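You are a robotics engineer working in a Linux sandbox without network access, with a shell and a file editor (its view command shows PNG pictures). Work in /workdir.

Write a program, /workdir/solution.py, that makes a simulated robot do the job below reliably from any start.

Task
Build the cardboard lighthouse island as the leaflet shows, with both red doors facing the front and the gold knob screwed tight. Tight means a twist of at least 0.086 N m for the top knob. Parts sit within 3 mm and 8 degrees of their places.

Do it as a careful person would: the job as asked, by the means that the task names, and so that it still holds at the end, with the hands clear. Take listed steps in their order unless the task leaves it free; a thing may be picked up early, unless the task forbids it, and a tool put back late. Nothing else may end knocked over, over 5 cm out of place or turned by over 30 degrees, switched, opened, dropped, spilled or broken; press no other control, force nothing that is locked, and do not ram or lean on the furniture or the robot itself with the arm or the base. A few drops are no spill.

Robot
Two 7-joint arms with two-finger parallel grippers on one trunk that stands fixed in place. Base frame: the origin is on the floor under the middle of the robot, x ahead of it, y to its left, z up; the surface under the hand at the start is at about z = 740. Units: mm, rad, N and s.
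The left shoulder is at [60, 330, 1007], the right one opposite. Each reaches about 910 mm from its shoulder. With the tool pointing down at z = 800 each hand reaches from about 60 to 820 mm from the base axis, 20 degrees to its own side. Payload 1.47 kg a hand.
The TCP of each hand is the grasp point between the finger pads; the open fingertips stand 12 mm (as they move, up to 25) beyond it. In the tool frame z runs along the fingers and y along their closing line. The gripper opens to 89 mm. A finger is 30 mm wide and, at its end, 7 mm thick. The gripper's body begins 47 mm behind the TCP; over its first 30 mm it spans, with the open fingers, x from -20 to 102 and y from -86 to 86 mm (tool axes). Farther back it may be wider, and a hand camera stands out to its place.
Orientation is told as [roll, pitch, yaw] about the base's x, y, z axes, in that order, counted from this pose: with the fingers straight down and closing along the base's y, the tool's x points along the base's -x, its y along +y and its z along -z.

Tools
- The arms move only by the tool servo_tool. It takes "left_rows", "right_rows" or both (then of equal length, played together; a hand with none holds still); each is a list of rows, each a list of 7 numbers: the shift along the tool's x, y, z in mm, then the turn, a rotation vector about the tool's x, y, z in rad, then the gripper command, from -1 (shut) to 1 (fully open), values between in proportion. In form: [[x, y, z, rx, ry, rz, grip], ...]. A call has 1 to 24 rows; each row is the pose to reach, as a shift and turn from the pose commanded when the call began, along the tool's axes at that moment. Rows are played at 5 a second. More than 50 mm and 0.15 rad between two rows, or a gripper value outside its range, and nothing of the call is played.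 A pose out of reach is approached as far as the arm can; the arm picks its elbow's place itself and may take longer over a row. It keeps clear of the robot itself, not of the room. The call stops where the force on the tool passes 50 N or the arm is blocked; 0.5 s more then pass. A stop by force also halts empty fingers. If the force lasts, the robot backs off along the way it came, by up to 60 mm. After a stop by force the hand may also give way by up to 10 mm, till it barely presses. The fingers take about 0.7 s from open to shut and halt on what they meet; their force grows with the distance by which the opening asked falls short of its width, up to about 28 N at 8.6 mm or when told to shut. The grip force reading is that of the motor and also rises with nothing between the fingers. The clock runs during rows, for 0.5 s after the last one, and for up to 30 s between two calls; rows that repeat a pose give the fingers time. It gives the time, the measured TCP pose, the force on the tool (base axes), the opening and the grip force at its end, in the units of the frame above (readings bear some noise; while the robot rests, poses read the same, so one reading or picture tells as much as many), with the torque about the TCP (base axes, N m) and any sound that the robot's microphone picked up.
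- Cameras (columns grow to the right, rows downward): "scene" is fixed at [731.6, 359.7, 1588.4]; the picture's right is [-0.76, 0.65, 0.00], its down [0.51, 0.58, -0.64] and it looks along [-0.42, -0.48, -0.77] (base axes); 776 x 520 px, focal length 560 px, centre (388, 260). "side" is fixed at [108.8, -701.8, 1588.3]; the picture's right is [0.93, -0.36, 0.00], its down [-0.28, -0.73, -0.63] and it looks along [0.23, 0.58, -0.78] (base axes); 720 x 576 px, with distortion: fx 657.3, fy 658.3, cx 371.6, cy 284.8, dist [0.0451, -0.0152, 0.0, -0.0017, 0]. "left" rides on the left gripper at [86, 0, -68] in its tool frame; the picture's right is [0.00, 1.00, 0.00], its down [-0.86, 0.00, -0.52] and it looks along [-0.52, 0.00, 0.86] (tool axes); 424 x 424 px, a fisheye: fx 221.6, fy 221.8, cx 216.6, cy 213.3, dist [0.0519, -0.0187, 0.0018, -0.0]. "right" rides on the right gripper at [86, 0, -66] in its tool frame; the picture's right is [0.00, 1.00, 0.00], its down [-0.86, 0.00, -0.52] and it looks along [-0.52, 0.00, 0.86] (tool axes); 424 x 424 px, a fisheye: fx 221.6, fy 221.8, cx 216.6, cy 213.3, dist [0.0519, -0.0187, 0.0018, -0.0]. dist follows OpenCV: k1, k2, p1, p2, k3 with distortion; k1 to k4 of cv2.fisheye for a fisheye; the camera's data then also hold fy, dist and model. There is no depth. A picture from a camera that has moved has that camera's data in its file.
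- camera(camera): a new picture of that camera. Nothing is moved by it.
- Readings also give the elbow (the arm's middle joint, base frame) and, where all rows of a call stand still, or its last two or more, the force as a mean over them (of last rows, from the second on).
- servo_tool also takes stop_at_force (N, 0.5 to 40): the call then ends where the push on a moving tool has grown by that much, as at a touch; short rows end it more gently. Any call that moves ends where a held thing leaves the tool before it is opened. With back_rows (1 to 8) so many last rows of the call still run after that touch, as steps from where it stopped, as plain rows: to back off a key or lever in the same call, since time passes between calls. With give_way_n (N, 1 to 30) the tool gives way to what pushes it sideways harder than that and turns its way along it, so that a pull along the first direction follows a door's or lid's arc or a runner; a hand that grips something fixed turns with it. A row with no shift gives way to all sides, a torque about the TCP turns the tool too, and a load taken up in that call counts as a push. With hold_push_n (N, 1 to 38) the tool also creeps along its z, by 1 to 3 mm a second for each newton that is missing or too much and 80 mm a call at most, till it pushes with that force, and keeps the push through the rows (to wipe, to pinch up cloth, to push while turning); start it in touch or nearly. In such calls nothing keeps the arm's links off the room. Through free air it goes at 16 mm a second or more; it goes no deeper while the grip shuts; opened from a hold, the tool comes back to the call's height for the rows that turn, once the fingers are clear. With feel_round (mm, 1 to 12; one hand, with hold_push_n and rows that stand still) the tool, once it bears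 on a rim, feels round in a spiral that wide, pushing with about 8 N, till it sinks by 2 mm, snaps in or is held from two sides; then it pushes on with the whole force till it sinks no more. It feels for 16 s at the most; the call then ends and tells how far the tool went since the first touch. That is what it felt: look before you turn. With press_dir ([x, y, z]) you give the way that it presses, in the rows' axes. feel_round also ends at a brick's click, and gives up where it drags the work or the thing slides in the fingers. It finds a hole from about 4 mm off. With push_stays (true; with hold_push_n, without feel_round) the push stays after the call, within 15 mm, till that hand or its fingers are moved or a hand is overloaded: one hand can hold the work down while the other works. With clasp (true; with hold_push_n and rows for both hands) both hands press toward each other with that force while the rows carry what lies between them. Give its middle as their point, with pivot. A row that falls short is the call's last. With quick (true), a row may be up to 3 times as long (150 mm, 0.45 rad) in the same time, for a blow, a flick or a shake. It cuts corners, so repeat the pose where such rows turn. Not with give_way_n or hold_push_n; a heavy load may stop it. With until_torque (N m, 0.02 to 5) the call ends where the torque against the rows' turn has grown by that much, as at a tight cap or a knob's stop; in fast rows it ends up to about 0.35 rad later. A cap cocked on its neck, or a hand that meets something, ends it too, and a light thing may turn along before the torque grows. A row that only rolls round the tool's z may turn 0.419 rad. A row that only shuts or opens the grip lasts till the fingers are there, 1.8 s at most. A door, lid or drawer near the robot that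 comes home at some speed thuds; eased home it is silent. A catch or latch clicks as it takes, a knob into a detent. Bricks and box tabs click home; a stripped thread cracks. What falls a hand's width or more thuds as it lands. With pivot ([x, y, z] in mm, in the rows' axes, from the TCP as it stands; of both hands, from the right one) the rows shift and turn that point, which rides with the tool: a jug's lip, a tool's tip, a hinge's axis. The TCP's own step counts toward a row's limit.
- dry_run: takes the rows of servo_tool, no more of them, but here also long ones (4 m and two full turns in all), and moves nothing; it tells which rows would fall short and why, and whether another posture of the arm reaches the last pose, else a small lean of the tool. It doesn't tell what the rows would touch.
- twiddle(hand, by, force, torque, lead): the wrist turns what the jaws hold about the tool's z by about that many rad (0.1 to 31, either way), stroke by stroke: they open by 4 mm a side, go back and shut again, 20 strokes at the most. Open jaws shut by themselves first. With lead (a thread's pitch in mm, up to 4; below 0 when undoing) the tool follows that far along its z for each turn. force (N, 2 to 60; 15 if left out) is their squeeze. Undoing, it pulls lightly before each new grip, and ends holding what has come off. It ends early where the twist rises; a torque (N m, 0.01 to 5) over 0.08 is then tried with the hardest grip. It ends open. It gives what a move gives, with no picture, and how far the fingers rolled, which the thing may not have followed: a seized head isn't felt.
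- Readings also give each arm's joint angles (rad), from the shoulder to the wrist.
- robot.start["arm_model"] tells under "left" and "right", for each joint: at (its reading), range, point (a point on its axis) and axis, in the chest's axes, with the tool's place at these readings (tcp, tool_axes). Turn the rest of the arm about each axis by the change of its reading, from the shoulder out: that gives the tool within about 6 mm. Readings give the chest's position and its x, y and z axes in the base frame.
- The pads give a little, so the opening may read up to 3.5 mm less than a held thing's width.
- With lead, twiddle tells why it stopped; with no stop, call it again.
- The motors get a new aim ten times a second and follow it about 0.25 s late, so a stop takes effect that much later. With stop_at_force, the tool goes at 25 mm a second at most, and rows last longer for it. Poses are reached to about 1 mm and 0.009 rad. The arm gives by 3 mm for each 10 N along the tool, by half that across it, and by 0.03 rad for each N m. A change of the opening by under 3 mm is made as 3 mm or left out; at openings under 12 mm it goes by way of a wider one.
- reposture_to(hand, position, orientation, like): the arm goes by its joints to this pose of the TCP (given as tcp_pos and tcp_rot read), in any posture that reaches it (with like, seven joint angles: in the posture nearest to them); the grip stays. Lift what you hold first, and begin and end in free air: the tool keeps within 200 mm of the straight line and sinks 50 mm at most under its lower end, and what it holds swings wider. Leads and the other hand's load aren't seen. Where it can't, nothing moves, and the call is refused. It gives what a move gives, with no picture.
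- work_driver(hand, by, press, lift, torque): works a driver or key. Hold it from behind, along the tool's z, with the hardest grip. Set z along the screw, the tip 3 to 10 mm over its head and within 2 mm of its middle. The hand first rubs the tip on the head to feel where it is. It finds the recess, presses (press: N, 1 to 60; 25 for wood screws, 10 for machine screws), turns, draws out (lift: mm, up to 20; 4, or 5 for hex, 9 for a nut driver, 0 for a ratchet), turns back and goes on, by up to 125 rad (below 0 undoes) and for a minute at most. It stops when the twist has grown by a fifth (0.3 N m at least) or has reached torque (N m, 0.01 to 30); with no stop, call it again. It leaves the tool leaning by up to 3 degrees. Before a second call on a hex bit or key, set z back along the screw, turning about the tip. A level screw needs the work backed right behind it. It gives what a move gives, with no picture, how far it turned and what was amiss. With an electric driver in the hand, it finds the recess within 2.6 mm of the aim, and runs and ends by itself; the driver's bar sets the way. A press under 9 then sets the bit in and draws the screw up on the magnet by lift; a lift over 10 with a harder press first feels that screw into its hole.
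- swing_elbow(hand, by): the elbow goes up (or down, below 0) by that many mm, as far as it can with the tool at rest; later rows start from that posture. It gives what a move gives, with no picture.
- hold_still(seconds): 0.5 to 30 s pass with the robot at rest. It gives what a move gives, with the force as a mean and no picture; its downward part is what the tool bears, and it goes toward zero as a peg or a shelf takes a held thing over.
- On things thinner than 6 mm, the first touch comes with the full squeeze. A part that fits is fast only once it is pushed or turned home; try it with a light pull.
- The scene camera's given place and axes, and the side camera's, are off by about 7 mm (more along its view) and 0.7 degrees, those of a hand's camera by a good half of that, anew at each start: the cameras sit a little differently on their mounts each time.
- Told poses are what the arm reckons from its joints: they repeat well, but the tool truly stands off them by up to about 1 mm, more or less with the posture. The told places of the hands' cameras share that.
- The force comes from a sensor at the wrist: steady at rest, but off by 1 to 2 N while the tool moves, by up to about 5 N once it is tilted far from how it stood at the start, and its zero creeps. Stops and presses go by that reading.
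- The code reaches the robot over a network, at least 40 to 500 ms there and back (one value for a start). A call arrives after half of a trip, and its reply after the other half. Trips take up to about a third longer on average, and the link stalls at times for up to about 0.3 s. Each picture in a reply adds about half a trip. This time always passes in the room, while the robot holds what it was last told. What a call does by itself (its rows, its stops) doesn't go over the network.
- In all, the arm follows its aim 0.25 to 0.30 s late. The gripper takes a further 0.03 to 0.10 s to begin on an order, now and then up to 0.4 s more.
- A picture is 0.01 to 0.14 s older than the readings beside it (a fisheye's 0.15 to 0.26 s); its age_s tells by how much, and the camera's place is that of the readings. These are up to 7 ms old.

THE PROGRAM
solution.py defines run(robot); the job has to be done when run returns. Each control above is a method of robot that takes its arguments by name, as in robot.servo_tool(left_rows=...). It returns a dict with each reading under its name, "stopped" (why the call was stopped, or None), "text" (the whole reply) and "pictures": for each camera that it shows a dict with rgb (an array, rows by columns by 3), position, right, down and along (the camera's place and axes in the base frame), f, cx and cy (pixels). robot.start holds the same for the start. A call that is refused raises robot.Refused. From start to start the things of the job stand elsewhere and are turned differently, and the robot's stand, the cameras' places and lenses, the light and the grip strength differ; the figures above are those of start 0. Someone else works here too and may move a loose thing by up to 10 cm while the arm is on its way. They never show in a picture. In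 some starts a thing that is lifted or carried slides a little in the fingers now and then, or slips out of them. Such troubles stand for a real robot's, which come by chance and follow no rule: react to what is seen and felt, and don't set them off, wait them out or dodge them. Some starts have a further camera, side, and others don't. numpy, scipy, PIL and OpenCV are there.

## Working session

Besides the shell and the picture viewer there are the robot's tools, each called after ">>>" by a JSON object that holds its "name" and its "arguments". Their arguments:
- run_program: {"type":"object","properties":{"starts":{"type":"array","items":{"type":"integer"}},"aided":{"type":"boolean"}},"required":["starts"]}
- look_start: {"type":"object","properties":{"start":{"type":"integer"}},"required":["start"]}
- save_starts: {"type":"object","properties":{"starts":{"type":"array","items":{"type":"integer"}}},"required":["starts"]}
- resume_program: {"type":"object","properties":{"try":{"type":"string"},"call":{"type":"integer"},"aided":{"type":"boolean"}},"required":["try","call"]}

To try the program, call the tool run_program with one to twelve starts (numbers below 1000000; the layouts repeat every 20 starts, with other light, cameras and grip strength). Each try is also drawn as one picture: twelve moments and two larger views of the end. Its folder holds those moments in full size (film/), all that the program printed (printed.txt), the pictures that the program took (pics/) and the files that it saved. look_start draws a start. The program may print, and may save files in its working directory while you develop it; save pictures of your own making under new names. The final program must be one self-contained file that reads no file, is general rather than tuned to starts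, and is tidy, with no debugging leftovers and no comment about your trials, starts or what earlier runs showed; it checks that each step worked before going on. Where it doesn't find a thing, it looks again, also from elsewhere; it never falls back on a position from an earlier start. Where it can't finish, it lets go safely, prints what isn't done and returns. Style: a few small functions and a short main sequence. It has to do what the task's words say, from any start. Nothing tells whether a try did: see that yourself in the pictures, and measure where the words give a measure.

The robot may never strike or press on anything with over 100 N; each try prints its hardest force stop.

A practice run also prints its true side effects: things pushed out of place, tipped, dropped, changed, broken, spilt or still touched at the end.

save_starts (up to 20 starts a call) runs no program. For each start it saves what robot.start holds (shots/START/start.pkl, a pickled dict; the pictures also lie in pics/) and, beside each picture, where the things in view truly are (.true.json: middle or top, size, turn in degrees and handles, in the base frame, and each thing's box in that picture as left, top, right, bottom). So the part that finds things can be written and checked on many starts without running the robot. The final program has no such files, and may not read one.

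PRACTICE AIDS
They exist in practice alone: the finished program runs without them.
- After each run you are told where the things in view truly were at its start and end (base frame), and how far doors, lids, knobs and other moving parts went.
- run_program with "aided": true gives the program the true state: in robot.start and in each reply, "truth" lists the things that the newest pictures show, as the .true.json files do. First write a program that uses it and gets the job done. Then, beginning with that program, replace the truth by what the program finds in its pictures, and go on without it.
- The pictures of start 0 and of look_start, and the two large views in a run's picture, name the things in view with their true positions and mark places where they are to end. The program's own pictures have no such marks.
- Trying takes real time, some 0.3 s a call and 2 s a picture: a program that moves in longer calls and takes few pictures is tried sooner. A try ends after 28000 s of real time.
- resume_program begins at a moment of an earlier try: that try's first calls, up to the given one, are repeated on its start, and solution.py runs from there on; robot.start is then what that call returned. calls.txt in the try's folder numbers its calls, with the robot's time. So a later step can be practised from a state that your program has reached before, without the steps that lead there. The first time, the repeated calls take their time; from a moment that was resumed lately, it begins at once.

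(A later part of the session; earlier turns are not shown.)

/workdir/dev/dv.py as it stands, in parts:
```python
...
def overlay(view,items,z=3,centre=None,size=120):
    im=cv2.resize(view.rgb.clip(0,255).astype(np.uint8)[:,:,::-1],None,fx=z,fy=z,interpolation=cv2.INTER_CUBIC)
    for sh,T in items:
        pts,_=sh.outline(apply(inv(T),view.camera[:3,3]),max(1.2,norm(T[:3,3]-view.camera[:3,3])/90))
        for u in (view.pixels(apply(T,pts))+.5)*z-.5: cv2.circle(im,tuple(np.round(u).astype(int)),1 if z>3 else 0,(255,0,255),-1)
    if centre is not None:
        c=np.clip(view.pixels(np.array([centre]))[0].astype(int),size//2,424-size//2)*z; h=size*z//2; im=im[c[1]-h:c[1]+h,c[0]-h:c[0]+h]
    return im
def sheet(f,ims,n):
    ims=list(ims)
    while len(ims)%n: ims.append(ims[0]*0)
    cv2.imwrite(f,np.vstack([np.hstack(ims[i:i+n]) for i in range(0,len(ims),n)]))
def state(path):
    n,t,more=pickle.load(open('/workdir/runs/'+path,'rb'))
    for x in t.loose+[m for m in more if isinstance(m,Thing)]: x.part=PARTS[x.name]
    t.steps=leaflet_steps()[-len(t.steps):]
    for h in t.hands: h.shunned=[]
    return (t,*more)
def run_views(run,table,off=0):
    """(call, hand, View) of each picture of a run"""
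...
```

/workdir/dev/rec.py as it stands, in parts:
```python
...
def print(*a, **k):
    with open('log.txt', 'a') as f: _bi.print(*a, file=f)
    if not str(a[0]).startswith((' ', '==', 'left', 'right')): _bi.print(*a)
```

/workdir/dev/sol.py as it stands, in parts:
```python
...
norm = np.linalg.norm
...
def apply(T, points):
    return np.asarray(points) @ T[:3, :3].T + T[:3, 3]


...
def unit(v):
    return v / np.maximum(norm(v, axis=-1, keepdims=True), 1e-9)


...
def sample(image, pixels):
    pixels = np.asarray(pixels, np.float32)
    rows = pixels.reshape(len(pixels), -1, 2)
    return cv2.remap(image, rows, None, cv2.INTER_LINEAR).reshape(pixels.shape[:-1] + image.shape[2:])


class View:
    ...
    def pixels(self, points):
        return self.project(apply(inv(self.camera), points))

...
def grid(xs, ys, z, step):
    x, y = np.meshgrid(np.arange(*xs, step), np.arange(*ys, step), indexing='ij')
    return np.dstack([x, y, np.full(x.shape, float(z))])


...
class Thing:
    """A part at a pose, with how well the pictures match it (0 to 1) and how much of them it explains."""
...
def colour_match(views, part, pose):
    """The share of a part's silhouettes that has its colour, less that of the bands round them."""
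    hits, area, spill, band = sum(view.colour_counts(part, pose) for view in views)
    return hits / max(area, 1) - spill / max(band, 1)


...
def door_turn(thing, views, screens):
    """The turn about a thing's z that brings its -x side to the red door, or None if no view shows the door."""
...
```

```bash
cd /workdir/runs; for s in 21 24 25 30 31; do echo "#### $s"; grep -v "again\|  new " 024_start$s/log.txt | head -40; done
```

```text
#### 21
right board [ 614.7  -104.7   749.45] [0.   0.   2.56] mount [ 89.     2.16 -70.45] 0.7775088194627865
left board [ 615.17 -105.45  748.84] [0.   0.   0.38] mount [ 81.14  -0.82 -62.57] 0.7827090743154765
== tower foot 40 82
Trouble with the tower foot: the tower foot is no longer where it was.
      board 0.82 n 767 [-0.57  0.75  0.49] [-1.16 -1.65 -0.53]
      seated 0.00 [-0.04 -0.03 -0.98] [-0.03  0.02  0.17] None
   plan left cost 3.3 match 0.60 lean 15 wound 207 [-12.   0.  28.] [501.6 152.1 759. ] tilt 0
      grip 58 58.0 20.8 [-0.3, 0.1, 0.0]
      held 0.64/0.67 [-0.4  0.5  0.8  0.3  0.6 -0. ] 57.6
      board 0.91 n 657 [ 0.09 -0.66 -1.14] [-2.31 -3.28 -2.28]
      push left 105.2 lowest 105.5 meets 161.7 [0.23 0.16] [-0.2, 0.0, -0.3]
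      board 0.92 n 761 [ 0.35 -0.23 -1.17] [-0.88 -2.31  0.79]
      seated 0.80 [0.38 0.3  1.14] [0.53 0.23 0.91] None
Trouble with the tower foot: the left hand didn't arrive (out of reach).
      board 0.81 n 714 [-0.02  0.83  0.51] [-0.48 -2.34  1.66]
      seated 0.68 [-0.11  0.18  1.18] [0.67 0.19 0.47] None
Trouble with the tower foot: the tower foot is nowhere to be seen.
      board 0.85 n 749 [ 0.02 -0.52 -0.12] [-0.94 -1.2  -0.06]
      seated 0.72 [ 0.31 -0.    1.49] [-0.08  0.46 -0.76] None
Trouble with the tower foot: the right hand didn't arrive (out of reach).
      board 0.76 n 940 [0.62 0.21 0.11] [-0.06 -0.16 -1.97]
      seated 0.71 [0.52 0.35 0.9 ] [-0.06  0.03 -0.59] None
Trouble with the tower foot: the tower foot is nowhere to be seen.
      board 0.83 n 1000 [-0.39  0.53  0.07] [-5.11  4.4   1.82]
      seated 0.74 [0.42 0.55 1.83] [ 0.08 -0.2  -0.05] None
Trouble with the tower foot: the tower foot is nowhere to be seen.
      board 0.70 n 794 [-0.73  0.2   0.01] [-2.54  0.28 -1.01]
      seated 0.75 [0.08 0.97 1.61] [0.   0.51 0.91] None
Trouble with the tower foot: the left hand didn't arrive (out of reach).
      board 0.82 n 765 [ 0.7  -0.5   0.11] [-1.54  0.27 -0.22]
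      seated 0.75 [0.23 0.39 1.11] [-0.55 -0.53  0.22] None
Trouble with the tower foot: the left hand didn't arrive (out of reach).
      board 0.81 n 663 [-0.45 -0.26  0.34] [-0.1  -1.4   2.17]
      seated 0.66 [ 0.11 -0.08  2.01] [ 0.71 -0.67 -0.64] None
Trouble with the tower foot: the left hand didn't arrive (out of reach).
Stopping. Not done: tower foot, large white drum, large red drum, middle white drum, middle red drum, small white drum, small red drum, gallery disc, lantern drum, tower roof, gold knob, buoy, boat, cottage, sail, cottage roof, fir tree, fir tree, chimney pot, chimney pot
#### 24
right board [515.17  -4.76 749.04] [0.   0.   1.64] mount [ 80.06   1.89 -67.01] 0.8213710537019795
left board [515.18  -4.91 749.36] [0.   0.   3.43] mount [ 85.55  -1.44 -68.03] 0.6376221115232112
== tower foot 41 85
   plan left cost 2.7 match 0.55 lean 0 wound 149 [ 0. -0. 29.] [466. 205. 759.] tilt 0
      grip 58 58.1 20.4 [-0.2, 0.0, 0.1]
      held 0.69/0.69 [-1.4  0.4 -1.4  0.1 -0.7 -0. ] 58.1
      board 0.86 n 729 [ 0.09 -1.17  0.42] [-1.92 -4.5  -1.35]
      push left 154.4 lowest 105.4 meets 161.7 [-0.63 -0.54] [-0.6, -0.5, -0.6]
      held 0.71/0.71 [ 0.1 -0.   0.1  0.   0.1 -0. ] 58.1
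      board 0.84 n 644 [-0.13 -0.03  0.5 ] [-3.51 -4.54 -1.51]
      stuck at 154.2 > 154.9 meets 161.7 [ 0.07 -0.13]
      push left 105.1 lowest 105.4 meets 161.7 [0.28 0.03] [-0.8, -0.8, -0.3]
      board 0.85 n 850 [ 0.78 -0.22  0.34] [ 0.23 -6.85 -0.55]
      seated 0.75 [ 0.33 -0.37  0.94] [-0.24 -0.01 -0.94] None
      board 0.85 n 756 [0.13 0.75 1.1 ] [ 3.34 -4.69  3.21]
      seated 0.82 [ 0.6  -0.58  0.77] [-0.09 -1.17  0.02] None
      board 0.83 n 845 [-0.46 -0.14  0.35] [ 3.98 -4.93 -4.52]
      seated 0.81 [ 0.23 -0.29  1.11] [-0.41 -0.07 -0.98] None
      board 0.78 n 917 [-0.39 -1.11  1.12] [-1.88 -5.25  3.3 ]
      seated 0.76 [ 0.66 -0.43  0.88] [ 0.05 -0.29  0.36] None
Trouble with the tower foot: the tower foot is not at its place.
      board 0.85 n 756 [1.34 0.98 1.84] [ 2.49 -6.87  2.15]
      seated 0.80 [ 0.57 -0.5   0.7 ] [ 0.17 -0.95 -0.16] None
Trouble with the tower foot: the left hand didn't arrive (out of reach).
      board 0.88 n 714 [-0.37 -0.1   1.29] [-0.01 -3.48  2.73]
      seated 0.82 [ 0.46 -0.32  0.58] [ 0.75 -0.12  1.73] None
Trouble with the tower foot: the left hand didn't arrive (out of reach).
      board 0.89 n 749 [-0.4  -0.31  1.47] [-3.39 -5.83 -1.57]
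      seated 0.73 [ 0.49 -0.44  0.55] [ 0.01 -0.3   0.61] None
Trouble with the tower foot: the left hand didn't arrive (out of reach).
      board 0.82 n 936 [-0.11 -0.42  1.44] [-3.15 -7.82 -2.32]
      seated 0.76 [ 0.35 -0.18  0.38] [ 0.42 -0.21 -0.8 ] None
Trouble with the tower foot: the left hand didn't arrive (out of reach).
      board 0.85 n 909 [ 1.1  -0.31  1.2 ] [-2.27 -8.38 -1.24]
      seated 0.78 [ 0.4  -0.37  0.91] [ 0.03 -0.63  0.21] None
Trouble with the tower foot: the left hand didn't arrive (out of reach).
      board 0.78 n 774 [-0.81  0.75  0.95] [ 2.48 -7.71 -1.84]
      seated 0.80 [ 0.3  -0.29  0.59] [-0.   -0.41  0.3 ] None
Trouble with the tower foot: the left hand didn't arrive (out of reach).
      board 0.85 n 757 [0.85 0.62 1.58] [ 2.53 -6.9   7.16]
#### 25
right board [ 416.98 -107.04  751.97] [ 0.    0.   -5.62] mount [ 88.77   2.44 -75.94] 0.6234986419005818
left board [ 415.33 -104.84  748.96] [ 0.    0.   -2.43] mount [ 89.88   0.14 -69.96] 0.8624800568951404
== tower foot 40 76
   plan left cost 2.6 match 0.29 lean 0 wound 123 [ 0. -0. 29.] [329.   66.9 759.1] tilt 0
      grip 58 58.1 19.0 [0.5, -0.8, 0.4]
      held 0.15/0.69 [-1.8  1.8 -3.   0.5 -0.2 -0. ] 58.1
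      board 0.84 n 878 [-1.5  -0.13  2.29] [ 2.95 -3.38  2.42]
      push left 107.1 lowest 107.1 meets 161.7 [-0.31 -0.09] [0.2, -0.8, 0.1]
      board 0.83 n 920 [0.14 0.28 1.72] [ 3.48 -5.17 -1.25]
      seated 0.81 [ 0.37 -0.03 -0.12] [0.41 0.03 0.02] None
      board 0.88 n 755 [0.48 1.94 1.84] [-4.46 -0.54  1.19]
      seated 0.80 [ 0.69 -0.33  0.39] [-0.31  0.02 -0.11] None
      board 0.85 n 783 [ 1.02 -1.22  1.58] [ 3.9   3.11 -1.51]
      seated 0.76 [ 0.64 -0.17  0.59] [ 0.54 -0.59 -0.  ] None
      board 0.92 n 719 [-1.9   0.74  1.49] [-3.63 -4.13  1.43]
      seated 0.82 [ 0.54 -0.22  0.34] [ 0.08  0.05 -0.84] None
Trouble with the tower foot: the tower foot is not at its place.
      board 0.85 n 755 [ 0.24 -1.92  1.4 ] [-10.73  -9.06   1.02]
      seated 0.80 [ 0.42 -0.2   1.06] [-0.32 -1.59  0.19] None
Trouble with the tower foot: the tower foot is nowhere to be seen.
      board 0.85 n 707 [-0.21 -4.17 -1.06] [-3.54 -6.91 -8.26]
      seated 0.74 [ 0.49 -0.58  1.37] [ 0.04 -0.08 -0.03] None
Trouble with the tower foot: no door is seen on the tower foot.
      board 0.89 n 753 [1.78 3.57 0.57] [ 4.56 -9.33 10.17]
      seated 0.78 [ 0.64 -0.38  1.12] [ 0.44 -0.38 -1.05] None
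Trouble with the tower foot: no door is seen on the tower foot.
      board 0.79 n 940 [0.38 1.61 1.26] [ 5.75  0.4  -0.63]
      seated 0.78 [ 0.85 -0.17  0.79] [ 0.54 -0.45 -0.1 ] None
Trouble with the tower foot: no door is seen on the tower foot.
      board 0.85 n 906 [-0.64  0.78  1.12] [-2.88  5.81 -0.68]
      seated 0.75 [ 0.63 -0.17  0.6 ] [-0.23 -0.27  0.71] None
Trouble with the tower foot: no door is seen on the tower foot.
      board 0.75 n 753 [-1.72 -0.    0.93] [-11.17   2.56  -0.57]
      seated 0.81 [ 0.67 -0.13  0.79] [-1.23 -0.49  0.18] None
Trouble with the tower foot: no door is seen on the tower foot.
      board 0.85 n 768 [-0.67 -1.47  0.37] [-12.62  -4.91   1.56]
      seated 0.79 [ 0.61 -0.32  0.85] [-1.04 -1.25 -0.49] None
Trouble with the tower foot: no door is seen on the tower foot.
      board 0.86 n 713 [ 2.01 -1.09  0.87] [ -1.51 -14.36   0.24]
      seated 0.79 [ 0.74 -0.62  1.14] [ 0.07 -1.37  0.39] None
#### 30
right board [ 416.55 -104.32  748.87] [0.  0.  0.3] mount [ 79.57  -1.01 -65.27] 0.782898526395725
left board [ 416.02 -104.37  748.02] [ 0.    0.   -1.47] mount [ 85.3    4.11 -68.07] 0.8359334586024003
== tower foot 40 75
   plan left cost 2.6 match 0.62 lean 0 wound 242 [ 0.  0. 29.] [344.  215.8 759. ] tilt 0
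      grip 58 58.0 18.5 [0.0, 0.1, 0.2]
      held 0.73/0.73 [-0.3  0.1 -0.3 -0.3 -0.3  0. ] 58.0
      board 0.89 n 757 [-0.55  0.07 -0.14] [ 0.62 -0.69 -0.11]
      push left 106.6 lowest 107.0 meets 161.7 [-0.3  -0.39] [-0.1, 0.2, 0.1]
      board 0.87 n 768 [-0.23  0.2   0.22] [ 1.55  0.3  -0.26]
      seated 0.79 [-0.01 -0.42  0.41] [ 0.94 -0.04 -0.15] None
      board 0.85 n 753 [-0.08  0.01  0.01] [ 1.34 -1.85  0.74]
      seated 0.79 [ 0.07 -0.47  0.55] [ 0.69 -0.28  0.09] None
      board 0.79 n 926 [ 0.48 -0.05  0.65] [ 0.61 -0.94 -0.28]
      seated 0.74 [ 0.31 -0.56  0.35] [ 0.06 -0.61 -0.39] None
      board 0.84 n 754 [-0.39  0.25  0.26] [ 0.72 -1.47  1.27]
      seated 0.81 [ 0.22 -0.53  0.63] [ 0.53 -0.54  0.35] None
Trouble with the tower foot: the tower foot is not at its place.
      board 0.86 n 753 [ 0.63 -0.91 -0.06] [ 3.18 -0.24 -1.15]
      seated 0.82 [ 0.17 -0.71  0.55] [ 0.29 -0.43  0.12] None
Trouble with the tower foot: the tower foot is nowhere to be seen.
      board 0.85 n 696 [ 0.49  1.11 -0.19] [ 0.2  -1.64  2.75]
      seated 0.72 [ 0.13 -0.81  0.78] [ 0.03 -0.27  1.35] None
Trouble with the tower foot: the tower foot is nowhere to be seen.
      board 0.90 n 737 [-0.37 -0.33 -0.28] [ 1.37 -2.79 -2.88]
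      seated 0.76 [ 0.04 -0.47  0.42] [ 0.8  -0.13 -0.38] None
Trouble with the tower foot: the tower foot is nowhere to be seen.
      board 0.82 n 937 [-0.39 -0.19  0.38] [ 3.98 -3.49  0.7 ]
      seated 0.78 [ 0.04 -0.52  0.46] [ 0.39 -0.21 -0.12] None
Trouble with the tower foot: the tower foot is nowhere to be seen.
      board 0.87 n 762 [-0.09 -0.16  0.05] [ 4.97 -0.49 -0.71]
      seated 0.74 [ 0.15 -0.65  1.05] [ 0.36 -0.35 -0.36] None
Trouble with the tower foot: the tower foot is nowhere to be seen.
      board 0.78 n 766 [-0.23 -0.84 -0.33] [ 3.13  1.43 -0.69]
      seated 0.80 [ 0.14 -0.51  0.88] [-0.01 -0.32  0.5 ] None
Trouble with the tower foot: the tower foot is nowhere to be seen.
      board 0.87 n 767 [ 0.5   0.54 -0.7 ] [2.97 0.32 0.21]
      seated 0.83 [ 0.33 -0.73  0.49] [ 0.32 -0.67 -0.27] None
Trouble with the tower foot: the tower foot is nowhere to be seen.
      board 0.84 n 695 [0.65 0.22 0.01] [ 0.71 -1.76  2.35]
      seated 0.77 [ 0.22 -0.64  0.19] [ 0.06 -0.45  0.86] None
#### 31
right board [464.66  44.29 748.96] [0.   0.   1.54] mount [ 86.8   -3.07 -63.18] 0.8217939980198452
left board [465.4   45.08 748.56] [0.   0.   0.53] mount [ 81.52   1.04 -60.66] 0.868876488915916
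== tower foot 41 97
   plan left cost 2.6 match 0.57 lean 0 wound 164 [ 0.  0. 29.] [418.5 287.5 759.1] tilt 0
      grip 58 56.1 18.5 [0.5, 0.0, 0.0]
      held 0.71/0.71 [-0.6  0.3 -0.6 -0.  -0.6 -0. ] 56.1
      board 0.84 n 877 [ 0.06  0.45 -0.3 ] [ 0.37  0.18 -1.74]
      push left 107.5 lowest 107.6 meets 161.7 [-0.7   0.22] [0.2, 0.3, 0.2]
      board 0.84 n 915 [ 0.25 -0.    0.03] [ 0.77 -2.12 -0.57]
      seated 0.84 [0.08 0.21 0.06] [ 0.39 -0.17  0.06] None
      board 0.87 n 753 [0.01 0.03 0.02] [-0.57 -1.92 -0.16]
      seated 0.84 [ 0.3  -0.06  0.34] [-0.   -0.52 -0.69] None
      board 0.85 n 840 [ 0.07 -0.21  0.11] [ 0.14  0.45 -0.61]
      seated 0.77 [0.1  0.15 0.44] [ 0.3  -0.25 -0.95] None
      board 0.84 n 695 [ 0.18  0.18 -0.08] [-0.59 -0.93  0.97]
      seated 0.81 [ 0.18  0.21 -0.05] [ 0.44 -0.1   0.34] None
Trouble with the tower foot: the tower foot is not at its place.
      board 0.88 n 754 [-0.33 -0.15  0.2 ] [-0.85 -2.89  0.04]
      seated 0.84 [ 0.33 -0.04  0.19] [ 0.01 -0.35 -1.05] None
Trouble with the tower foot: the tower foot is nowhere to be seen.
      board 0.89 n 703 [ 0.11 -0.2   0.17] [-0.37 -2.15 -0.4 ]
      seated 0.82 [0.06 0.08 0.15] [0.27 0.17 0.2 ] None
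Trouble with the tower foot: the tower foot is nowhere to be seen.
      board 0.91 n 737 [-0.16  0.02  0.04] [-1.6  -2.99 -0.54]
      seated 0.80 [-0.13  0.59 -0.49] [ 0.75  0.07 -0.13] None
Trouble with the tower foot: the tower foot is nowhere to be seen.
      board 0.84 n 939 [0.12 0.09 0.32] [ 0.73 -1.96 -0.18]
      seated 0.84 [-0.39  0.17 -0.46] [ 0.49  0.28 -2.02] None
Trouble with the tower foot: the tower foot is nowhere to be seen.
      board 0.90 n 830 [0.29 0.07 0.43] [ 1.78 -0.87  0.76]
      seated 0.84 [-0.14 -0.21 -0.25] [0.07 0.01 0.61] None
Trouble with the tower foot: the tower foot is nowhere to be seen.
      board 0.79 n 777 [-0.14 -0.28  0.16] [-1.06  0.63 -0.87]
      seated 0.83 [0.06 0.03 0.42] [ 0.02 -0.06  0.55] None
Trouble with the tower foot: the tower foot is nowhere to be seen.
      board 0.87 n 754 [-0.11  0.46  0.28] [-0.88 -1.99  0.61]
      seated 0.83 [ 0.32 -0.06  0.15] [-0.11 -0.48 -1.12] None
Trouble with the tower foot: the tower foot is nowhere to be seen.
      board 0.89 n 669 [0.04 0.01 0.11] [ 0.38 -2.3   0.93]
      seated 0.82 [0.3  0.07 0.24] [ 0.14 -0.45  0.55] None
```

```bash
cd /workdir/runs && grep -v "again\|  new " 024_start32/log.txt | cut -c1-150; cat ../dev/dv.py ../dev/show.py ../dev/ed.py
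```

```text
right board [ 515.29 -155.15  749.52] [0.   0.   1.24] mount [ 87.49  -0.3  -66.61] 0.8160920275717164
left board [ 515.15 -155.49  748.38] [ 0.    0.   -2.08] mount [ 86.6    0.07 -69.39] 0.8135040103605468
== tower foot 40 83
   plan left cost 2.6 match 0.73 lean 0 wound 176 [ 0. -0. 29.] [548.6  51.  759. ] tilt 0
      grip 58 58.0 16.6 [0.0, 0.3, 0.5]
Trouble with the tower foot: the left hand didn't arrive (out of reach).
      held 0.71/0.71 [-0.9  0.2 -0.9 -0.1 -0.4 -0. ] 58.0
      board 0.86 n 863 [-0.42  0.13 -1.18] [-1.57  0.79 -0.89]
      push left 108.2 lowest 108.5 meets 161.7 [0.49 0.44] [-0.8, 0.0, 0.3]
      board 0.82 n 918 [-0.08 -0.28 -0.58] [-1.7  -0.26  0.1 ]
      seated 0.83 [ 0.34 -0.29  0.07] [ 0.11  0.33 -0.44] None
      board 0.87 n 755 [ 0.49  0.2  -0.17] [-2.37 -1.03  0.78]
      seated 0.79 [ 0.47 -0.55  0.52] [-0.39  0.13  0.28] -0.7342120331169563
== large white drum 59 151
   plan left cost 2.2 match 0.75 lean 0 wound 182 [ 0.  0. 26.] [539.9 134.9 757. ] tilt 0
      grip 53 52.0 18.3 [-0.4, 0.2, 0.7]
      held 0.77/0.77 [-0.3  0.2 -0.3 -0.1 -0.3  0. ] 52.0
      board 0.91 n 852 [-0.32  0.22 -0.53] [-1.55 -0.73 -1.9 ]
      push left 119.0 lowest 89.9 meets 141.7 [ 0.69 -0.42] [-0.6, -0.2, -0.2]
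      held 0.72/0.72 [-0.   0.1 -0.1 -0.  -0.1  0. ] 52.0
      board 0.90 n 800 [ 0.67 -0.3  -0.25] [-1.35  0.22 -2.61]
      stuck at 118.9 > 118.9 meets 141.7 [-0.05 -0.02]
      push left 89.9 lowest 89.9 meets 141.7 [-0.27  0.33] [-0.8, -0.1, 0.1]
      board 0.89 n 832 [-0.15 -0.15 -0.14] [-2.26 -0.8   0.  ]
      seated 0.71 [ 0.15 -0.62  1.16] [-0.35 -0.37 -0.33] 0
== large red drum 75 185
   plan right cost 1.8 match 0.87 lean 0 wound 177 [ 0.  0. 27.] [ 383.3 -317.8  757. ] tilt 0
      grip 49 48.0 17.8 [-0.1, 0.0, 0.2]
      held 0.81/0.81 [-0.3  0.3 -0.3  0.1 -0.1  0. ] 48.0
      board 0.78 n 877 [0.3  0.51 0.59] [-1.79 -0.02  2.35]
      push left 71.6 lowest 72.3 meets 125.7 [0.11 0.45] [-0.3, -0.2, 0.0]
      board 0.76 n 975 [-0.1  -0.13 -0.2 ] [-0.25  0.15  0.73]
      seated 0.61 [0.02 1.25 1.28] [ 0.09 -0.41 -0.65] 0
== middle white drum 90 219
   plan right cost 2.6 match 0.62 lean 15 wound 244 [-2.  0. 31.] [ 565.  -325.5  757. ] tilt 0
      grip 45 44.8 16.7 [0.9, 0.4, 0.1]
      held 0.84/0.84 [ 0.   0.3  0.  -0.1 -0.  -0. ] 44.8
      board 0.82 n 900 [-0.55  0.28 -0.29] [-0.66 -3.68  0.29]
      push left 50.8 lowest 51.3 meets 109.7 [ 0.58 -0.35] [0.3, 0.4, -0.1]
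      board 0.78 n 928 [ 0.54 -0.08 -0.38] [-0.16 -1.49  0.43]
      seated 0.68 [ 0.48 -0.39  1.64] [ 0.4   0.96 -0.85] 0
== middle red drum 104 252
   plan left cost 1.2 match 0.84 lean 0 wound 175 [ 0.  0. 28.] [367.9  70.5 757. ] tilt 0
      grip 41 40.0 18.8 [-0.6, 0.1, 0.5]
      held 0.81/0.81 [-0.6  0.2 -0.5 -0.  -0.1  0. ] 40.0
      board 0.83 n 1179 [-0.14 -0.42 -0.3 ] [-1.85  0.4  -4.58]
      push left 91.5 lowest 38.5 meets 93.7 [ 0.42 -0.27] [-0.7, 0.5, 0.2]
      held 0.82/0.82 [-0.1  0.  -0.1 -0.  -0.   0. ] 40.0
      board 0.84 n 1114 [ 0.47 -0.15 -0.18] [-2.06  0.93  0.13]
      stuck at 91.8 > 93.7 meets 93.7 [ 1.22 -1.63]
      push left 37.9 lowest 38.5 meets 93.7 [ 0.26 -0.57] [-0.5, 0.3, 0.6]
      board 0.85 n 1124 [-0.38  0.3  -0.36] [-1.39  0.29  0.21]
      seated 0.68 [-0.18 -0.12 -0.04] [ 0.04 -0.07  0.08] 0
== small white drum 121 289
   plan left cost 0.8 match 0.80 lean 0 wound 188 [ 0.  0. 28.] [631.8 114.5 757. ] tilt 0
      grip 37 36.8 18.4 [-0.7, 0.3, 0.1]
      held 0.75/0.75 [-0.1  0.3 -0.1 -0.  -0.1 -0. ] 36.8
      board 0.83 n 1220 [-0.04 -0.09  0.13] [-1.59  0.21  0.01]
      push left 22.7 lowest 22.3 meets 77.7 [-0.23  0.31] [-0.5, 0.2, 0.3]
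      board 0.84 n 1165 [-0.24 -0.02 -0.18] [-1.42 -0.01 -0.03]
      seated 0.74 [ 0.4  -0.71  1.33] [ 0.1  -0.41  0.59] 0
== small red drum 135 316
   plan right cost 1.2 match 0.90 lean 13 wound 246 [-2.  0. 31.] [ 485.3 -521.4  754.1] tilt 28
      grip 33 32.4 18.5 [-0.4, -0.2, 0.1]
      held 0.78/0.78 [-0.4  0.2 -0.4  0.1  0.9 -0. ] 32.4
      board 0.78 n 960 [0.4  0.26 0.16] [2.37 0.37 4.49]
      push left 2.6 lowest 2.4 meets 61.7 [-0.18  0.22] [0.0, -0.2, -0.1]
      board 0.79 n 961 [0.07 0.04 0.31] [ 2.17  0.03 -0.69]
      seated 0.62 [-0.33  0.43 -0.27] [0.02 0.42 0.43] 0
== gallery disc 151 353
   plan left cost 0.6 match 0.87 lean 0 wound 175 [ 0.  0. 26.] [363.8 169.4 755. ] tilt 0
      grip 52 51.2 18.4 [-0.3, -0.1, 0.4]
      held 0.66/0.66 [-0.4  0.2 -0.3  0.  -0.2  0. ] 51.2
      board 0.80 n 1246 [-0.46  0.02 -0.09] [-1.76 -0.25 -3.01]
      push left 43.0 lowest -1.0 meets 45.7 [-0.23  0.01] [-1.1, 0.6, 0.1]
      held 0.65/0.65 [-0.   0.  -0.   0.  -0.2 -0. ] 51.2
      board 0.81 n 1188 [ 0.36 -0.41  0.09] [-2.04 -1.11 -0.34]
      stuck at 42.9 > 45.7 meets 45.7 [ 1.74 -1.7 ]
      push left 46.4 lowest -1.0 meets 45.7 [ 0.41 -0.71] [1.2, -1.9, 4.2]
      held 0.40/0.40 [0.1 0.9 0.1 0.3 1.9 0. ] 51.2
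      board 0.82 n 1171 [-0.21  0.09  0.01] [-1.12 -1.13 -0.11]
      stuck at 46.3 > 45.7 meets 45.7 [-0.3  -1.09]
      push left 1.7 lowest -1.0 meets 45.7 [-0.04  0.37] [-2.4, 0.5, 4.3]
      held 0.38/0.38 [ 0.1 -0.3  0.1  0.2  0.6  0. ] 51.2
      board 0.80 n 1115 [ 0.61  1.77 -0.23] [-1.27  1.66  4.39]
      stuck at 1.9 > 0.4 meets 45.7 [-0.05 -0.28]
      board 0.83 n 1100 [ 0.08 -0.15 -0.16] [-1.3   2.17 -0.22]
      seated 0.71 [-0.13  0.76 -0.08] [ 0.43  0.18 -0.78] 0
== lantern drum 180 405
   plan right cost 0.1 match 0.80 lean 0 wound 182 [ 0.  0. 28.] [ 323.9 -411.2  759. ] tilt 0
      grip 30 29.2 18.8 [-0.3, 0.1, 0.7]
      held 0.81/0.81 [-0.4  0.2 -0.4 -0.1 -0.6  0. ] 29.2
      board 0.73 n 1252 [ 0.16  0.58 -0.68] [-0.47  2.87  3.07]
      push left 32.4 lowest -0.5 meets 33.7 [-0.33  0.09] [-0.4, -0.3, 0.4]
      held 0.75/0.75 [-0.   0.  -0.1 -0.1  0.3  0. ] 29.2
      board 0.71 n 1178 [-0.02  0.13  0.08] [-0.06  1.42 -0.27]
      stuck at 31.6 > 33.7 meets 33.7 [1.74 0.63]
      push left 1.7 lowest -0.5 meets 33.7 [ 0.54 -0.02] [-1.3, -1.2, 4.4]
      board 0.72 n 1196 [-0.04 -0.09 -0.19] [-0.48  2.48  0.46]
      seated 0.68 [ 0.22 -0.06  1.45] [-0.21 -0.16  1.81] 0
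== tower roof 198 442
   plan left cost 1.4 match 0.68 lean 0 wound 177 [ 0.  0. 27.] [470.  141.2 756. ] tilt 0
      grip 42 41.2 8.7 [-0.6, 0.3, 0.7]
      held 0.53/0.53 [-0.   0.2  0.  -0.1 -0.1 -0. ] 41.2
      board 0.79 n 1235 [-0.29 -0.43 -0.25] [-1.8  -0.15 -4.16]
      push left 12.2 lowest -1.0 meets 13.7 [0.05 0.08] [-0.4, 0.4, 0.2]
      held 0.49/0.49 [ 0.   0.   0.  -0.1 -2.7  0. ] 41.2
      board 0.82 n 1163 [0.27 0.39 0.06] [-3.71  0.98  0.75]
      stuck at 12.5 > 13.7 meets 13.7 [ 0.64 -1.04]
      push left 1.0 lowest -1.0 meets 13.7 [ 0.17 -1.24] [-1.1, 1.2, 4.7]
      board 0.79 n 1038 [ 0.12 -0.41 -0.51] [-2.96  1.77  0.14]
      seated 0.59 [-0.39 -0.3  -0.09] [ 0.07  0.12 -0.2 ] 0
== gold knob 216 478
   plan right cost 0.3 match 0.63 lean 0 wound 187 [ 0.  0. 38.] [ 358.9 -144.1  761.6] tilt 0
      grip 24.5 24.8 18.1 [-0.3, -0.2, 0.1]
      held 0.74/0.74 [-0.   0.3 -0.   0.  -0.1 -0. ] 24.8
      board 0.72 n 1348 [-0.14  0.05 -0.2 ] [1.53 2.82 2.87]
      push left 8.8 lowest 4.7 meets 10.6 [0.12 0.39] [-0.4, -0.3, 0.2]
      held 0.71/0.71 [ 0.  -0.   0.   0.1  0.1 -0. ] 24.8
      board 0.71 n 1302 [0.08 0.1  0.08] [1.42 2.62 0.66]
      stuck at 8.7 > 10.6 meets 10.6 [1.19 1.05]
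      push left 7.3 lowest 4.7 meets 10.6 [0.15 0.61] [-1.0, -1.0, 3.8]
      held 0.57/0.57 [ 0.1  0.2  0.1  0.1 -0.3  0. ] 24.8
      board 0.72 n 1297 [-0.24  0.27 -0.13] [0.91 2.63 2.21]
      stuck at 7.1 > 6.2 meets 10.6 [0.08 0.07]
      board 0.72 n 1304 [-0.11  0.1  -0.26] [ 0.73  3.65 -0.08]
      seated 0.70 [0.05 0.08 3.3 ] [ 0.21  0.16 -0.23] 0
      board 0.69 n 1350 [-0.19  0.02 -0.11] [ 0.89  2.03 -0.09]
      twiddle 12.0 gap 4.4 match 0.68 None [ 0.13  0.09 32.4 ]
      board 0.69 n 1252 [ 0.58  0.05 -0.05] [ 1.22  2.12 -3.43]
      twiddle 24.0 gap 2.3 match 0.69 None [ 0.11  0.37 31.88]
      board 0.72 n 1214 [ 0.11  0.9  -0.27] [-2.05  0.16 -2.74]
      twiddle 36.0 gap 0.3 match 0.64 None [-0.13 -0.13 31.3 ]
      board 0.74 n 1202 [ 0.1   0.14 -0.33] [-2.02  0.12 -1.51]
      twiddle 38.4 gap 0.6 match 0.68 the twist at the wrist rose to the torque asked for [-0.02  0.3  33.62]
== buoy 254 692
   plan right cost 1.0 match 0.77 lean 0 wound 187 [ 0.  0. 29.] [339.9 -93.2 760. ] tilt 0
      grip 24 23.2 9.8 [-0.4, -0.3, 0.1]
      held 0.60/0.60 [-0.3  0.4 -0.3 -0.1 -0.1  0. ] 23.2
      board 0.76 n 630 [-0.63  0.36  1.21] [0.49 3.06 2.57]
      push left -0.8 lowest -1.0 meets 27.1 [ 0.5  -0.45] [-0.2, -0.4, 0.5]
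      board 0.77 n 692 [-0.2   0.13  0.96] [1.03 3.03 0.04]
      seated 0.67 [ 0.31 -0.3  -0.37] [-1.26 -0.31 -0.14] 0
== boat 267 717
   plan left cost 0.2 match 0.70 lean 0 wound 90 [ 0.  0. 27.] [456.7  35.4 757. ] tilt 0
      grip 26 25.6 11.1 [0.1, 0.6, -0.1]
Trouble with the boat: the left hand didn't arrive (out of reach).
      held 0.55/0.55 [ 1.9  0.3  1.9  0.1  0.4 -0.1] 25.6
      board 0.85 n 360 [ 0.6  -0.82  0.42] [ 0.96  0.77 -1.67]
      push left 1.0 lowest -1.0 meets 11.6 [-0.16  0.65] [0.2, 0.7, -0.1]
      board 0.82 n 435 [ 0.39 -0.33  0.25] [0.26 3.13 0.81]
      seated 0.74 [-0.35 -0.69 -0.26] [-0.67  0.19 -0.37] 0
== cottage 286 759
   plan right cost 0.2 match 0.60 lean 0 wound 112 [ 0. -0. 29.] [ 482.6 -335.3  761. ] tilt 0
      grip 34 33.6 10.4 [-0.4, -0.4, -0.1]
      held 0.78/0.78 [-0.1  0.6 -0.1 -0.2 -1.1 -0.2] 33.6
      board 0.77 n 837 [-0.62  0.34  0.14] [-0.21 -1.    1.86]
      push left 49.3 lowest -1.0 meets 51.6 [-0.18  0.46] [-0.6, -0.4, 0.5]
      held 0.80/0.80 [ 0.  -0.   0.  -0.2 -0.1  0. ] 33.6
      board 0.74 n 736 [-0.12  0.18 -0.02] [ 0.4  -3.07 -0.91]
      stuck at 49.4 > 51.6 meets 51.6 [ 0.18 -1.81]
      push left 52.1 lowest -1.0 meets 51.6 [ 0.33 -0.63] [-0.9, -2.2, 3.5]
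      held 0.60/0.60 [-0.3  0.6 -0.3 -0.1 -0.7 -0.2] 33.6
      board 0.75 n 716 [-0.06 -0.14  0.07] [ 0.97 -2.8   0.18]
      stuck at 52.1 > 51.6 meets 51.6 [-0.18  0.52]
      push left 52.9 lowest -1.0 meets 51.6 [0.67 0.56] [-2.0, -1.4, 4.2]
      held 0.57/0.68 [-0.7 -0.4  1.4 -0.2  0.8 -0.1] 33.6
      board 0.75 n 726 [ 0.06  0.09 -0.1 ] [ 0.32 -2.74 -0.59]
      stuck at 51.7 > 51.6 meets 51.6 [2.23 1.24]
      push left 50.2 lowest -1.0 meets 51.6 [-0.38 -0.29] [-2.5, -1.5, 4.3]
      held 0.74/0.74 [-0. -0. -0. -0. -0. -0.] 33.2
      board 0.75 n 727 [-0.13  0.02 -0.01] [ 1.18 -2.52  0.53]
      stuck at 50.1 > 51.6 meets 51.6 [ 0.06 -0.37]
      push left 1.3 lowest -1.0 meets 51.6 [ 0.4  -0.11] [-2.2, -1.9, 5.9]
      board 0.73 n 907 [-0.01  1.33 -0.17] [ 0.27 -1.87  0.52]
      seated 0.84 [0.09 0.38 0.55] [ 0.36  0.23 -0.64] None
      board 0.74 n 1131 [ 0.45  0.15 -0.17] [-2.77  2.97 -0.27]
      seated 0.85 [-0.53  0.55  1.41] [-0.07  0.27 -0.67] 0.0
== sail 320 827
   plan right cost -0.1 match 0.45 lean 3 wound 80 [ 0.  0. 79.] [ 625.1 -473.4  800.1] tilt 3
      grip 6 6.0 27.3 [-0.5, -0.5, -0.1]
      held 0.74/0.74 [-0.2  0.4 -0.2 -0.1  0.2  0. ] 6.0
      board 0.75 n 729 [ 0.06 -0.37  0.41] [0.33 3.48 1.08]
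      push left 0.8 lowest -1.0 meets 15.6 [ 0.6  -0.14] [-0.5, -0.7, 0.3]
      board 0.75 n 777 [-0.05  0.21  0.03] [0.72 4.23 0.5 ]
      seated 0.00 [0.05 0.62 3.36] [ 0.27  0.25 -1.19] 0
      board 0.73 n 1311 [-0.64  0.07  1.02] [-1.98  2.75 -1.3 ]
      seated 0.65 [-2.47  0.38  4.57] [ 2.08 -0.24  2.07] 0
      board 0.73 n 1304 [-0.01  0.29  1.18] [-1.52  2.4   0.48]
      seated 0.63 [-2.38  1.    4.83] [ 2.49 -0.72  2.82] 0
      board 0.74 n 1056 [ 0.15 -0.44 -0.18] [-1.91  1.69  0.98]
      seated 0.51 [2.35 0.17 0.22] [ 2.77 -1.22 -1.94] 0
== cottage roof 343 870
   plan right cost 1.4 match 0.57 lean 0 wound 163 [ 0.  0. 27.] [ 482.7 -440.2  756. ] tilt 0
      grip 42 41.2 10.0 [-0.4, -0.4, 0.0]
      held 0.71/0.71 [-0.   0.1  0.   0.   0.2 -0.3] 41.2
      board 0.71 n 863 [ 0.2   0.03 -0.18] [ 1.04 -2.08 -1.22]
      push left -0.2 lowest -1.0 meets 27.6 [-0.01  0.38] [-0.3, -0.5, 0.2]
      board 0.67 n 1122 [ 0.08  0.16 -0.21] [-0.71  0.33  0.36]
      seated 0.55 [ 0.16 -0.16  0.38] [0.48 0.05 0.09] 0
== fir tree 356 895
   plan right cost 1.3 match 0.57 lean 9 wound 332 [ 3.  0. 22.] [ 552.5 -376.6  763.6] tilt 114
      grip 6 6.0 26.6 [-0.2, -0.7, -0.3]
      held 0.66/0.66 [-0.2 -0.4 -0.1  0.2 -0.7 -0.8] 6.0
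      offered 0.62 [0.43 0.16 0.47] [45, 48] 137 161
      grip 32 32.0 10.9 [1.7, 1.4, -0.4]
      held 0.46/0.46 [ 0.   0.7  0.1  0.7 -0.7 -0.2] 31.6
      board 0.66 n 1028 [-0.49 -0.33  0.76] [ 1.98  3.55 -0.02]
      push left 10.1 lowest -1.0 meets 11.6 [-0.78  0.77] [0.0, 0.2, -0.8]
      held 0.44/0.44 [ 0.1 -0.3  0.2  0.5  0.4 -0.1] 31.6
      board 0.66 n 925 [0.07 0.01 0.14] [-1.    4.39 -1.49]
      stuck at 10.3 > 11.6 meets 11.6 [-1.44 -1.5 ]
      push left 13.1 lowest -1.0 meets 11.6 [ 0.46 -0.47] [-1.1, 1.7, 4.2]
      held 0.34/0.34 [ 0.5 -0.   0.6  0.2  1.2 -0. ] 31.6
      board 0.67 n 910 [0.12 0.15 0.18] [-0.31  5.28  0.55]
      stuck at 12.4 > 11.6 meets 11.6 [0.41 0.17]
      push left 11.8 lowest -1.0 meets 11.6 [0.41 0.36] [-1.6, 1.7, 4.6]
      held 0.40/0.40 [-0.3 -0.1 -0.3  0.1 -0.3 -0. ] 31.6
      board 0.66 n 914 [-0.27 -0.31  0.25] [-0.75  4.08  0.11]
      stuck at 12.1 > 11.6 meets 11.6 [2.52 0.65]
      push left 11.7 lowest -1.0 meets 11.6 [ 0.59 -1.11] [-0.8, 1.3, 5.3]
      held 0.46/0.46 [-0.1  0.1 -0.1 -0.1 -0.1  0. ] 31.6
      board 0.67 n 920 [ 0.41  0.06 -0.07] [-0.45  4.61 -0.15]
      stuck at 11.7 > 11.6 meets 11.6 [0.86 0.34]
      push left 11.3 lowest -1.0 meets 11.6 [ 0.6  -0.45] [-1.4, 2.2, 6.1]
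      held 0.48/0.48 [-0.1 -0.1 -0.1  0.1 -0.3 -0. ] 31.6
      board 0.68 n 912 [-0.19 -0.01  0.04] [-0.58  4.24 -0.04]
      stuck at 11.7 > 11.6 meets 11.6 [0.05 0.61]
      push left -0.3 lowest -1.0 meets 11.6 [0.55 0.23] [-0.5, 0.5, 2.6]
      board 0.65 n 1326 [ 0.03 -0.05 -0.13] [2.43 4.58 0.12]
      seated 0.30 [0.22 0.68 0.38] [ 1.47 -1.29  0.12] 0
== fir tree 400 979
   plan right cost 0.9 match 0.62 lean 0 wound 183 [ 0.  0. 48.] [ 367.4 -497.1  779.9] tilt 0
      grip 32 31.2 10.6 [-0.6, -0.6, 0.2]
      held 0.41/0.41 [-0.4  0.5 -0.4 -0.2 -0.1 -0. ] 31.2
      board 0.70 n 1138 [0.12 0.08 0.09] [-0.55  2.44  1.03]
      push left 0.2 lowest -1.0 meets 11.6 [ 0.56 -0.69] [-0.7, -0.6, 0.4]
      board 0.68 n 1345 [ 0.26  0.05 -0.44] [-0.81  2.24  0.27]
      seated 0.46 [ 0.06  0.19 -0.23] [-0.11  0.05 -0.34] 0
== chimney pot 417 1016
Trouble with the chimney pot: the right hand didn't arrive (out of reach).
      board 0.64 n 1897 [ 0.3   0.29 -0.55] [-2.17  1.66  0.27]
      seated 0.00 [0.22 0.18 1.52] [-0.08  0.11  0.06] 0
Trouble with the chimney pot: the right hand didn't arrive (out of reach).
      board 0.62 n 1624 [ 0.04 -0.18  0.29] [-3.06  0.74  0.7 ]
      seated 0.00 [-0.14  0.25  0.61] [-0.17  0.21 -0.08] 0
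   plan right cost 1.9 match 0.85 lean 15 wound 178 [-11.   0.  29.] [599.1 186.9 757. ] tilt 0
      grip 15 14.8 15.7 [-0.2, -0.7, -0.2]
      held 0.71/0.71 [-0.2  0.4 -0.2  0.  -0.2  0. ] 14.8
      board 0.68 n 1228 [ 0.14 -0.05 -0.13] [-0.81  1.82 -1.62]
      push left 0.2 lowest -0.1 meets 11.6 [ 0.11 -0.46] [-0.3, -0.6, -0.1]
      board 0.67 n 1299 [ 0.08 -0.06 -0.15] [0.35 1.35 0.06]
      seated 0.64 [-0.27 -0.04 -0.45] [0.   0.07 0.09] 0
== chimney pot 442 1081
   plan right cost 1.5 match 0.73 lean 0 wound 178 [ 9.  0. 27.] [ 352.2 -232.2  757. ] tilt 0
      grip 15 14.8 15.0 [-0.6, -0.5, 0.0]
      held 0.61/0.61 [ 0.1  0.4  0.1  0.1 -0.2 -0. ] 14.8
      board 0.65 n 1632 [-0.32  0.02 -0.39] [-1.14  0.79 -0.48]
      push left 0.4 lowest -0.3 meets 11.6 [ 0.4  -0.43] [-0.7, -0.4, -0.1]
      board 0.68 n 1687 [ 0.   -0.07 -0.38] [-2.22  0.99  0.05]
      seated 0.65 [-0.03 -0.62  0.  ] [-0.24  0.21  0.91] 0
The lighthouse island is built.
# dev helpers
import sys,pickle,json,glob,time; sys.path.insert(0,'/workdir/dev')
from sol import *
np.set_printoptions(precision=2,suppress=True,linewidth=190)
Step.__new__.__defaults__ = (0, 0)
def truth(s):
    out={}
    for f in glob.glob(f'/workdir/shots/{s%20}/pics/*.true.json'):
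        for t in json.load(open(f))['things']: out[(t['name'],tuple(t['centre']))]=t
    return list(out.values())
SURV={0:'010',10:'010',12:'010',1:'011',3:'011',4:'011',11:'012',14:'012',19:'012'}
def survey(s):
    import os
    c=f'/tmp/surv{s}.pkl'
    if not os.path.exists(c):
        d=pickle.load(open(f'/workdir/runs/{SURV[s]}_start{s}/survey.pkl','rb')); o=[]
        for n,(board,l) in d.items():
            mount=l[0][2]
            if SURV[s]=='010': mount=up(board[2,3]-749)@mount; board=up(749-board[2,3])@board
            views=[View(p,t,mount,OPEN) for p,t,_ in l]
            pl=lambda x:[inv(v.tool@mount@frame(x[:3],x[3:6]))@board@frame(x[6:9],x[9:]) for v in views]
            x,sup=fit([(v,BASE,()) for v in views],pl,[3,3,3,.01,.01,.01,3,3,.1 if SURV[s]=='010' else 3,.001,.001,.02],(4,3,2,1.5,1.5))
            mount=mount@frame(x[:3],x[3:6]); board=board@frame(x[6:9],x[9:]); print(s,n,board[:3,3],turn_of(board)*1000,round(sup.mean(),2))
            o+=[(p,t,mount) for p,t,_ in l]
        pickle.dump((board,o),open(c,'wb'))
    board,o=pickle.load(open(c,'rb'))
    return board,[View(p,t,m,OPEN) for p,t,m in o]
def records(run):
    f=open(f'/workdir/runs/{run}/rec.pkl','rb'); o=[]
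    while True:
        try: o.append(pickle.load(f))
        except EOFError: return o
def overlay(view,items,z=3,centre=None,size=120):
    im=cv2.resize(view.rgb.clip(0,255).astype(np.uint8)[:,:,::-1],None,fx=z,fy=z,interpolation=cv2.INTER_CUBIC)
    for sh,T in items:
        pts,_=sh.outline(apply(inv(T),view.camera[:3,3]),max(1.2,norm(T[:3,3]-view.camera[:3,3])/90))
        for u in (view.pixels(apply(T,pts))+.5)*z-.5: cv2.circle(im,tuple(np.round(u).astype(int)),1 if z>3 else 0,(255,0,255),-1)
    if centre is not None:
        c=np.clip(view.pixels(np.array([centre]))[0].astype(int),size//2,424-size//2)*z; h=size*z//2; im=im[c[1]-h:c[1]+h,c[0]-h:c[0]+h]
    return im
def sheet(f,ims,n):
    ims=list(ims)
    while len(ims)%n: ims.append(ims[0]*0)
    cv2.imwrite(f,np.vstack([np.hstack(ims[i:i+n]) for i in range(0,len(ims),n)]))
def state(path):
    n,t,more=pickle.load(open('/workdir/runs/'+path,'rb'))
    for x in t.loose+[m for m in more if isinstance(m,Thing)]: x.part=PARTS[x.name]
    t.steps=leaflet_steps()[-len(t.steps):]
    for h in t.hands: h.shunned=[]
    return (t,*more)
def run_views(run,table,off=0):
    """(call, hand, View) of each picture of a run"""
    R=[r for r in records(run) if not isinstance(r[2],str)]; op={'left':OPEN,'right':OPEN}; out=[]
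    for i,(k,kw,rep) in enumerate(R):
        if k=='camera':
            if kw['camera'] not in op: continue
            h=table.hands[kw['camera']=='right']; p=rep['pictures'][h.name]
            out.append((i+off,h.name,View(p,camera_frame(p)@inv(h.told_mount),h.mount,op[h.name])))
        elif 'left_grip_width' in rep: op={n:rep[n+'_grip_width'] for n in op}
    return out
import sys; sys.path.insert(0,'/workdir/dev')
from dv import *
R=[r for r in records(sys.argv[1]) if not isinstance(r[2],str)]; off=int(sys.argv[4]) if len(sys.argv)>4 else 0
for i in range(int(sys.argv[2]),min(int(sys.argv[3])+1,len(R)+off)):
    k,kw,rep=R[i-off]
    if k=='camera': print(i,'camera',kw['camera']); continue
    h=kw.get('hand') or ('left' if 'left_rows' in kw else 'right')
    o={a:(np.round(b,2).tolist() if not isinstance(b,str) else b) for a,b in kw.items() if 'rows' not in a and a!='hand'}
    rows=kw.get(h+'_rows')
    print(i,k[:5],h,(len(rows),np.round(rows[-1],2).tolist()) if rows else '',o or '','\n    t',rep['time_s'],rep[h+'_tcp_pos'],rep[h+'_tcp_rot'],'F',rep[h+'_ft_force'],'T',rep[h+'_torque'],'w',rep[h+'_grip_width'],rep[h+'_gripper_force'])
    for l in rep['text'].splitlines():
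        if not l.startswith(('left_','right_','time_s','chest')) and l.strip(): print('    >',l[:330])
def sub(p,a,b):
    p='/workdir/dev/src/'+p; s=open(p).read(); assert s.count(a)==1,(p,a,s.count(a)); open(p,'w').write(s.replace(a,b))
def cut(p,a,b,new):
    p='/workdir/dev/src/'+p; s=open(p).read(); i=s.index(a); j=s.index(b,i) if b else len(s); open(p,'w').write(s[:i]+new+s[j:])
```

```bash
cd /workdir/dev && cat > t1.py <<'E'
from dv import *
ims=[]
for s in (21,24,25,30,31,32):
    run=f'024_start{s}'; t,=state(run+'/state_20.pkl')
    vs=run_views(run,t)
    seat=t.board@t.steps[0].place
    th=Thing('tower foot',seat)
    got=[]
    for n,h,v in vs:
        if n<45 or n>110: continue
        c=colour_match([v],th.part,seat)
        eye=v.camera[:3,3]-seat[:3,3]
        if eye[0]<-40 and norm(eye)<330:
            patch=grid((-6,7),(3,11),-29,2).reshape(-1,3)[:,(2,0,1)]
            P=apply(seat,patch); tint=np.log(sample(v.rgb,v.pixels(P))+4).mean(0)@(1,-1,0)
            print(s,n,h,eye,round(c,2),'facing',round(-unit(v.camera[:3,3]-P.mean(0))[0],2),'tint',round(tint,2),door_turn(th,[v],t.screens))
            got.append(overlay(v,[],3,apply(seat,(0,0,10)),120))
    ims+=(got+[np.zeros((360,360,3),np.uint8)]*3)[:2]
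sheet('/workdir/v/a.png',ims,4)
E
python3 t1.py
```

```text
21 48 left [-81.41 213.18 210.3 ] -0.04 facing 0.17 tint -0.54 None
21 52 right [-89.47   8.21 219.27] 0.0 facing 0.27 tint -0.65 None
21 56 left [-175.86  120.55   99.52] 0.0 facing 0.69 tint 0.0 None
21 73 right [-49.46 -75.43 219.18] 0.8 facing 0.09 tint -0.11 None
21 79 left [-57.8  -16.12 306.96] 0.83 facing 0.1 tint -0.21 None
24 64 left [-84.69  -3.22 218.15] 0.68 facing 0.25 tint -0.25 None
24 67 left [-43.34  72.16 218.75] 0.77 facing 0.06 tint -0.34 None
24 73 left [-86.28  -4.62 219.14] 0.61 facing 0.26 tint -0.39 None
24 77 left [-55.29 -20.3  313.61] 0.76 facing 0.08 tint -0.43 None
24 84 left [-45.75 -75.01 219.05] 0.7 facing 0.07 tint -0.45 None
24 88 left [-55.58 -20.6  314.41] 0.74 facing 0.09 tint -0.45 None
24 98 left [-56.58 -20.6  313.52] 0.74 facing 0.09 tint -0.43 None
24 109 left [-55.98 -21.71 313.82] 0.78 facing 0.09 tint -0.42 None
25 47 left [-122.48   23.15  110.55] 0.0 facing 0.66 tint -0.6 None
25 50 left [-120.06  203.78  110.35] -0.02 facing 0.37 tint -0.4 None
25 65 left [-90.4    2.06 223.65] 0.68 facing 0.27 tint 0.1 None
25 71 left [-45.54 -76.27 223.76] 0.69 facing 0.07 tint -0.09 None
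25 75 right [-90.09   2.15 224.89] 0.84 facing 0.27 tint 0.27 None
25 82 left [-56.75 -21.32 319.01] 0.78 facing 0.09 tint -0.24 None
30 56 left [-86.29   4.3  220.  ] 0.85 facing 0.26 tint 0.22 None
30 62 left [-85.25   3.71 219.71] 0.86 facing 0.25 tint 0.21 None
30 67 right [-78.42  -1.09 216.71] 0.77 facing 0.23 tint 0.07 None
30 74 left [-56.4  -19.01 315.1 ] 0.83 facing 0.09 tint -0.18 None
30 78 left [-53.95 -64.87 315.43] 0.84 facing 0.08 tint -0.21 None
30 98 right [-48.29 -55.24 309.21] 0.84 facing 0.06 tint -0.43 None
31 58 left [-80.8   -2.37 212.83] 0.82 facing 0.24 tint 0.08 None
31 68 left [-80.68  -3.3  212.36] 0.82 facing 0.24 tint 0.06 None
31 72 left [-60.1  -16.94 306.14] 0.83 facing 0.1 tint -0.29 None
31 76 left [-48.63 -65.72 307.65] 0.81 facing 0.06 tint -0.37 None
31 79 left [-124.27   47.91  293.14] 0.83 facing 0.31 tint 0.22 None
31 96 right [-50.68 -60.76 309.89] 0.84 facing 0.07 tint -0.27 None
31 109 left [-45.59 -68.96 210.65] 0.84 facing 0.08 tint -0.28 None
32 59 left [-87.44  -0.04 221.27] 0.82 facing 0.26 tint 0.26 None
32 78 right [ -74.85 -217.88  101.87] 0.0 facing 0.19 tint 0.0 None
32 107 left [-114.01  101.13  106.07] 0.0 facing 0.51 tint 0.0 None
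```

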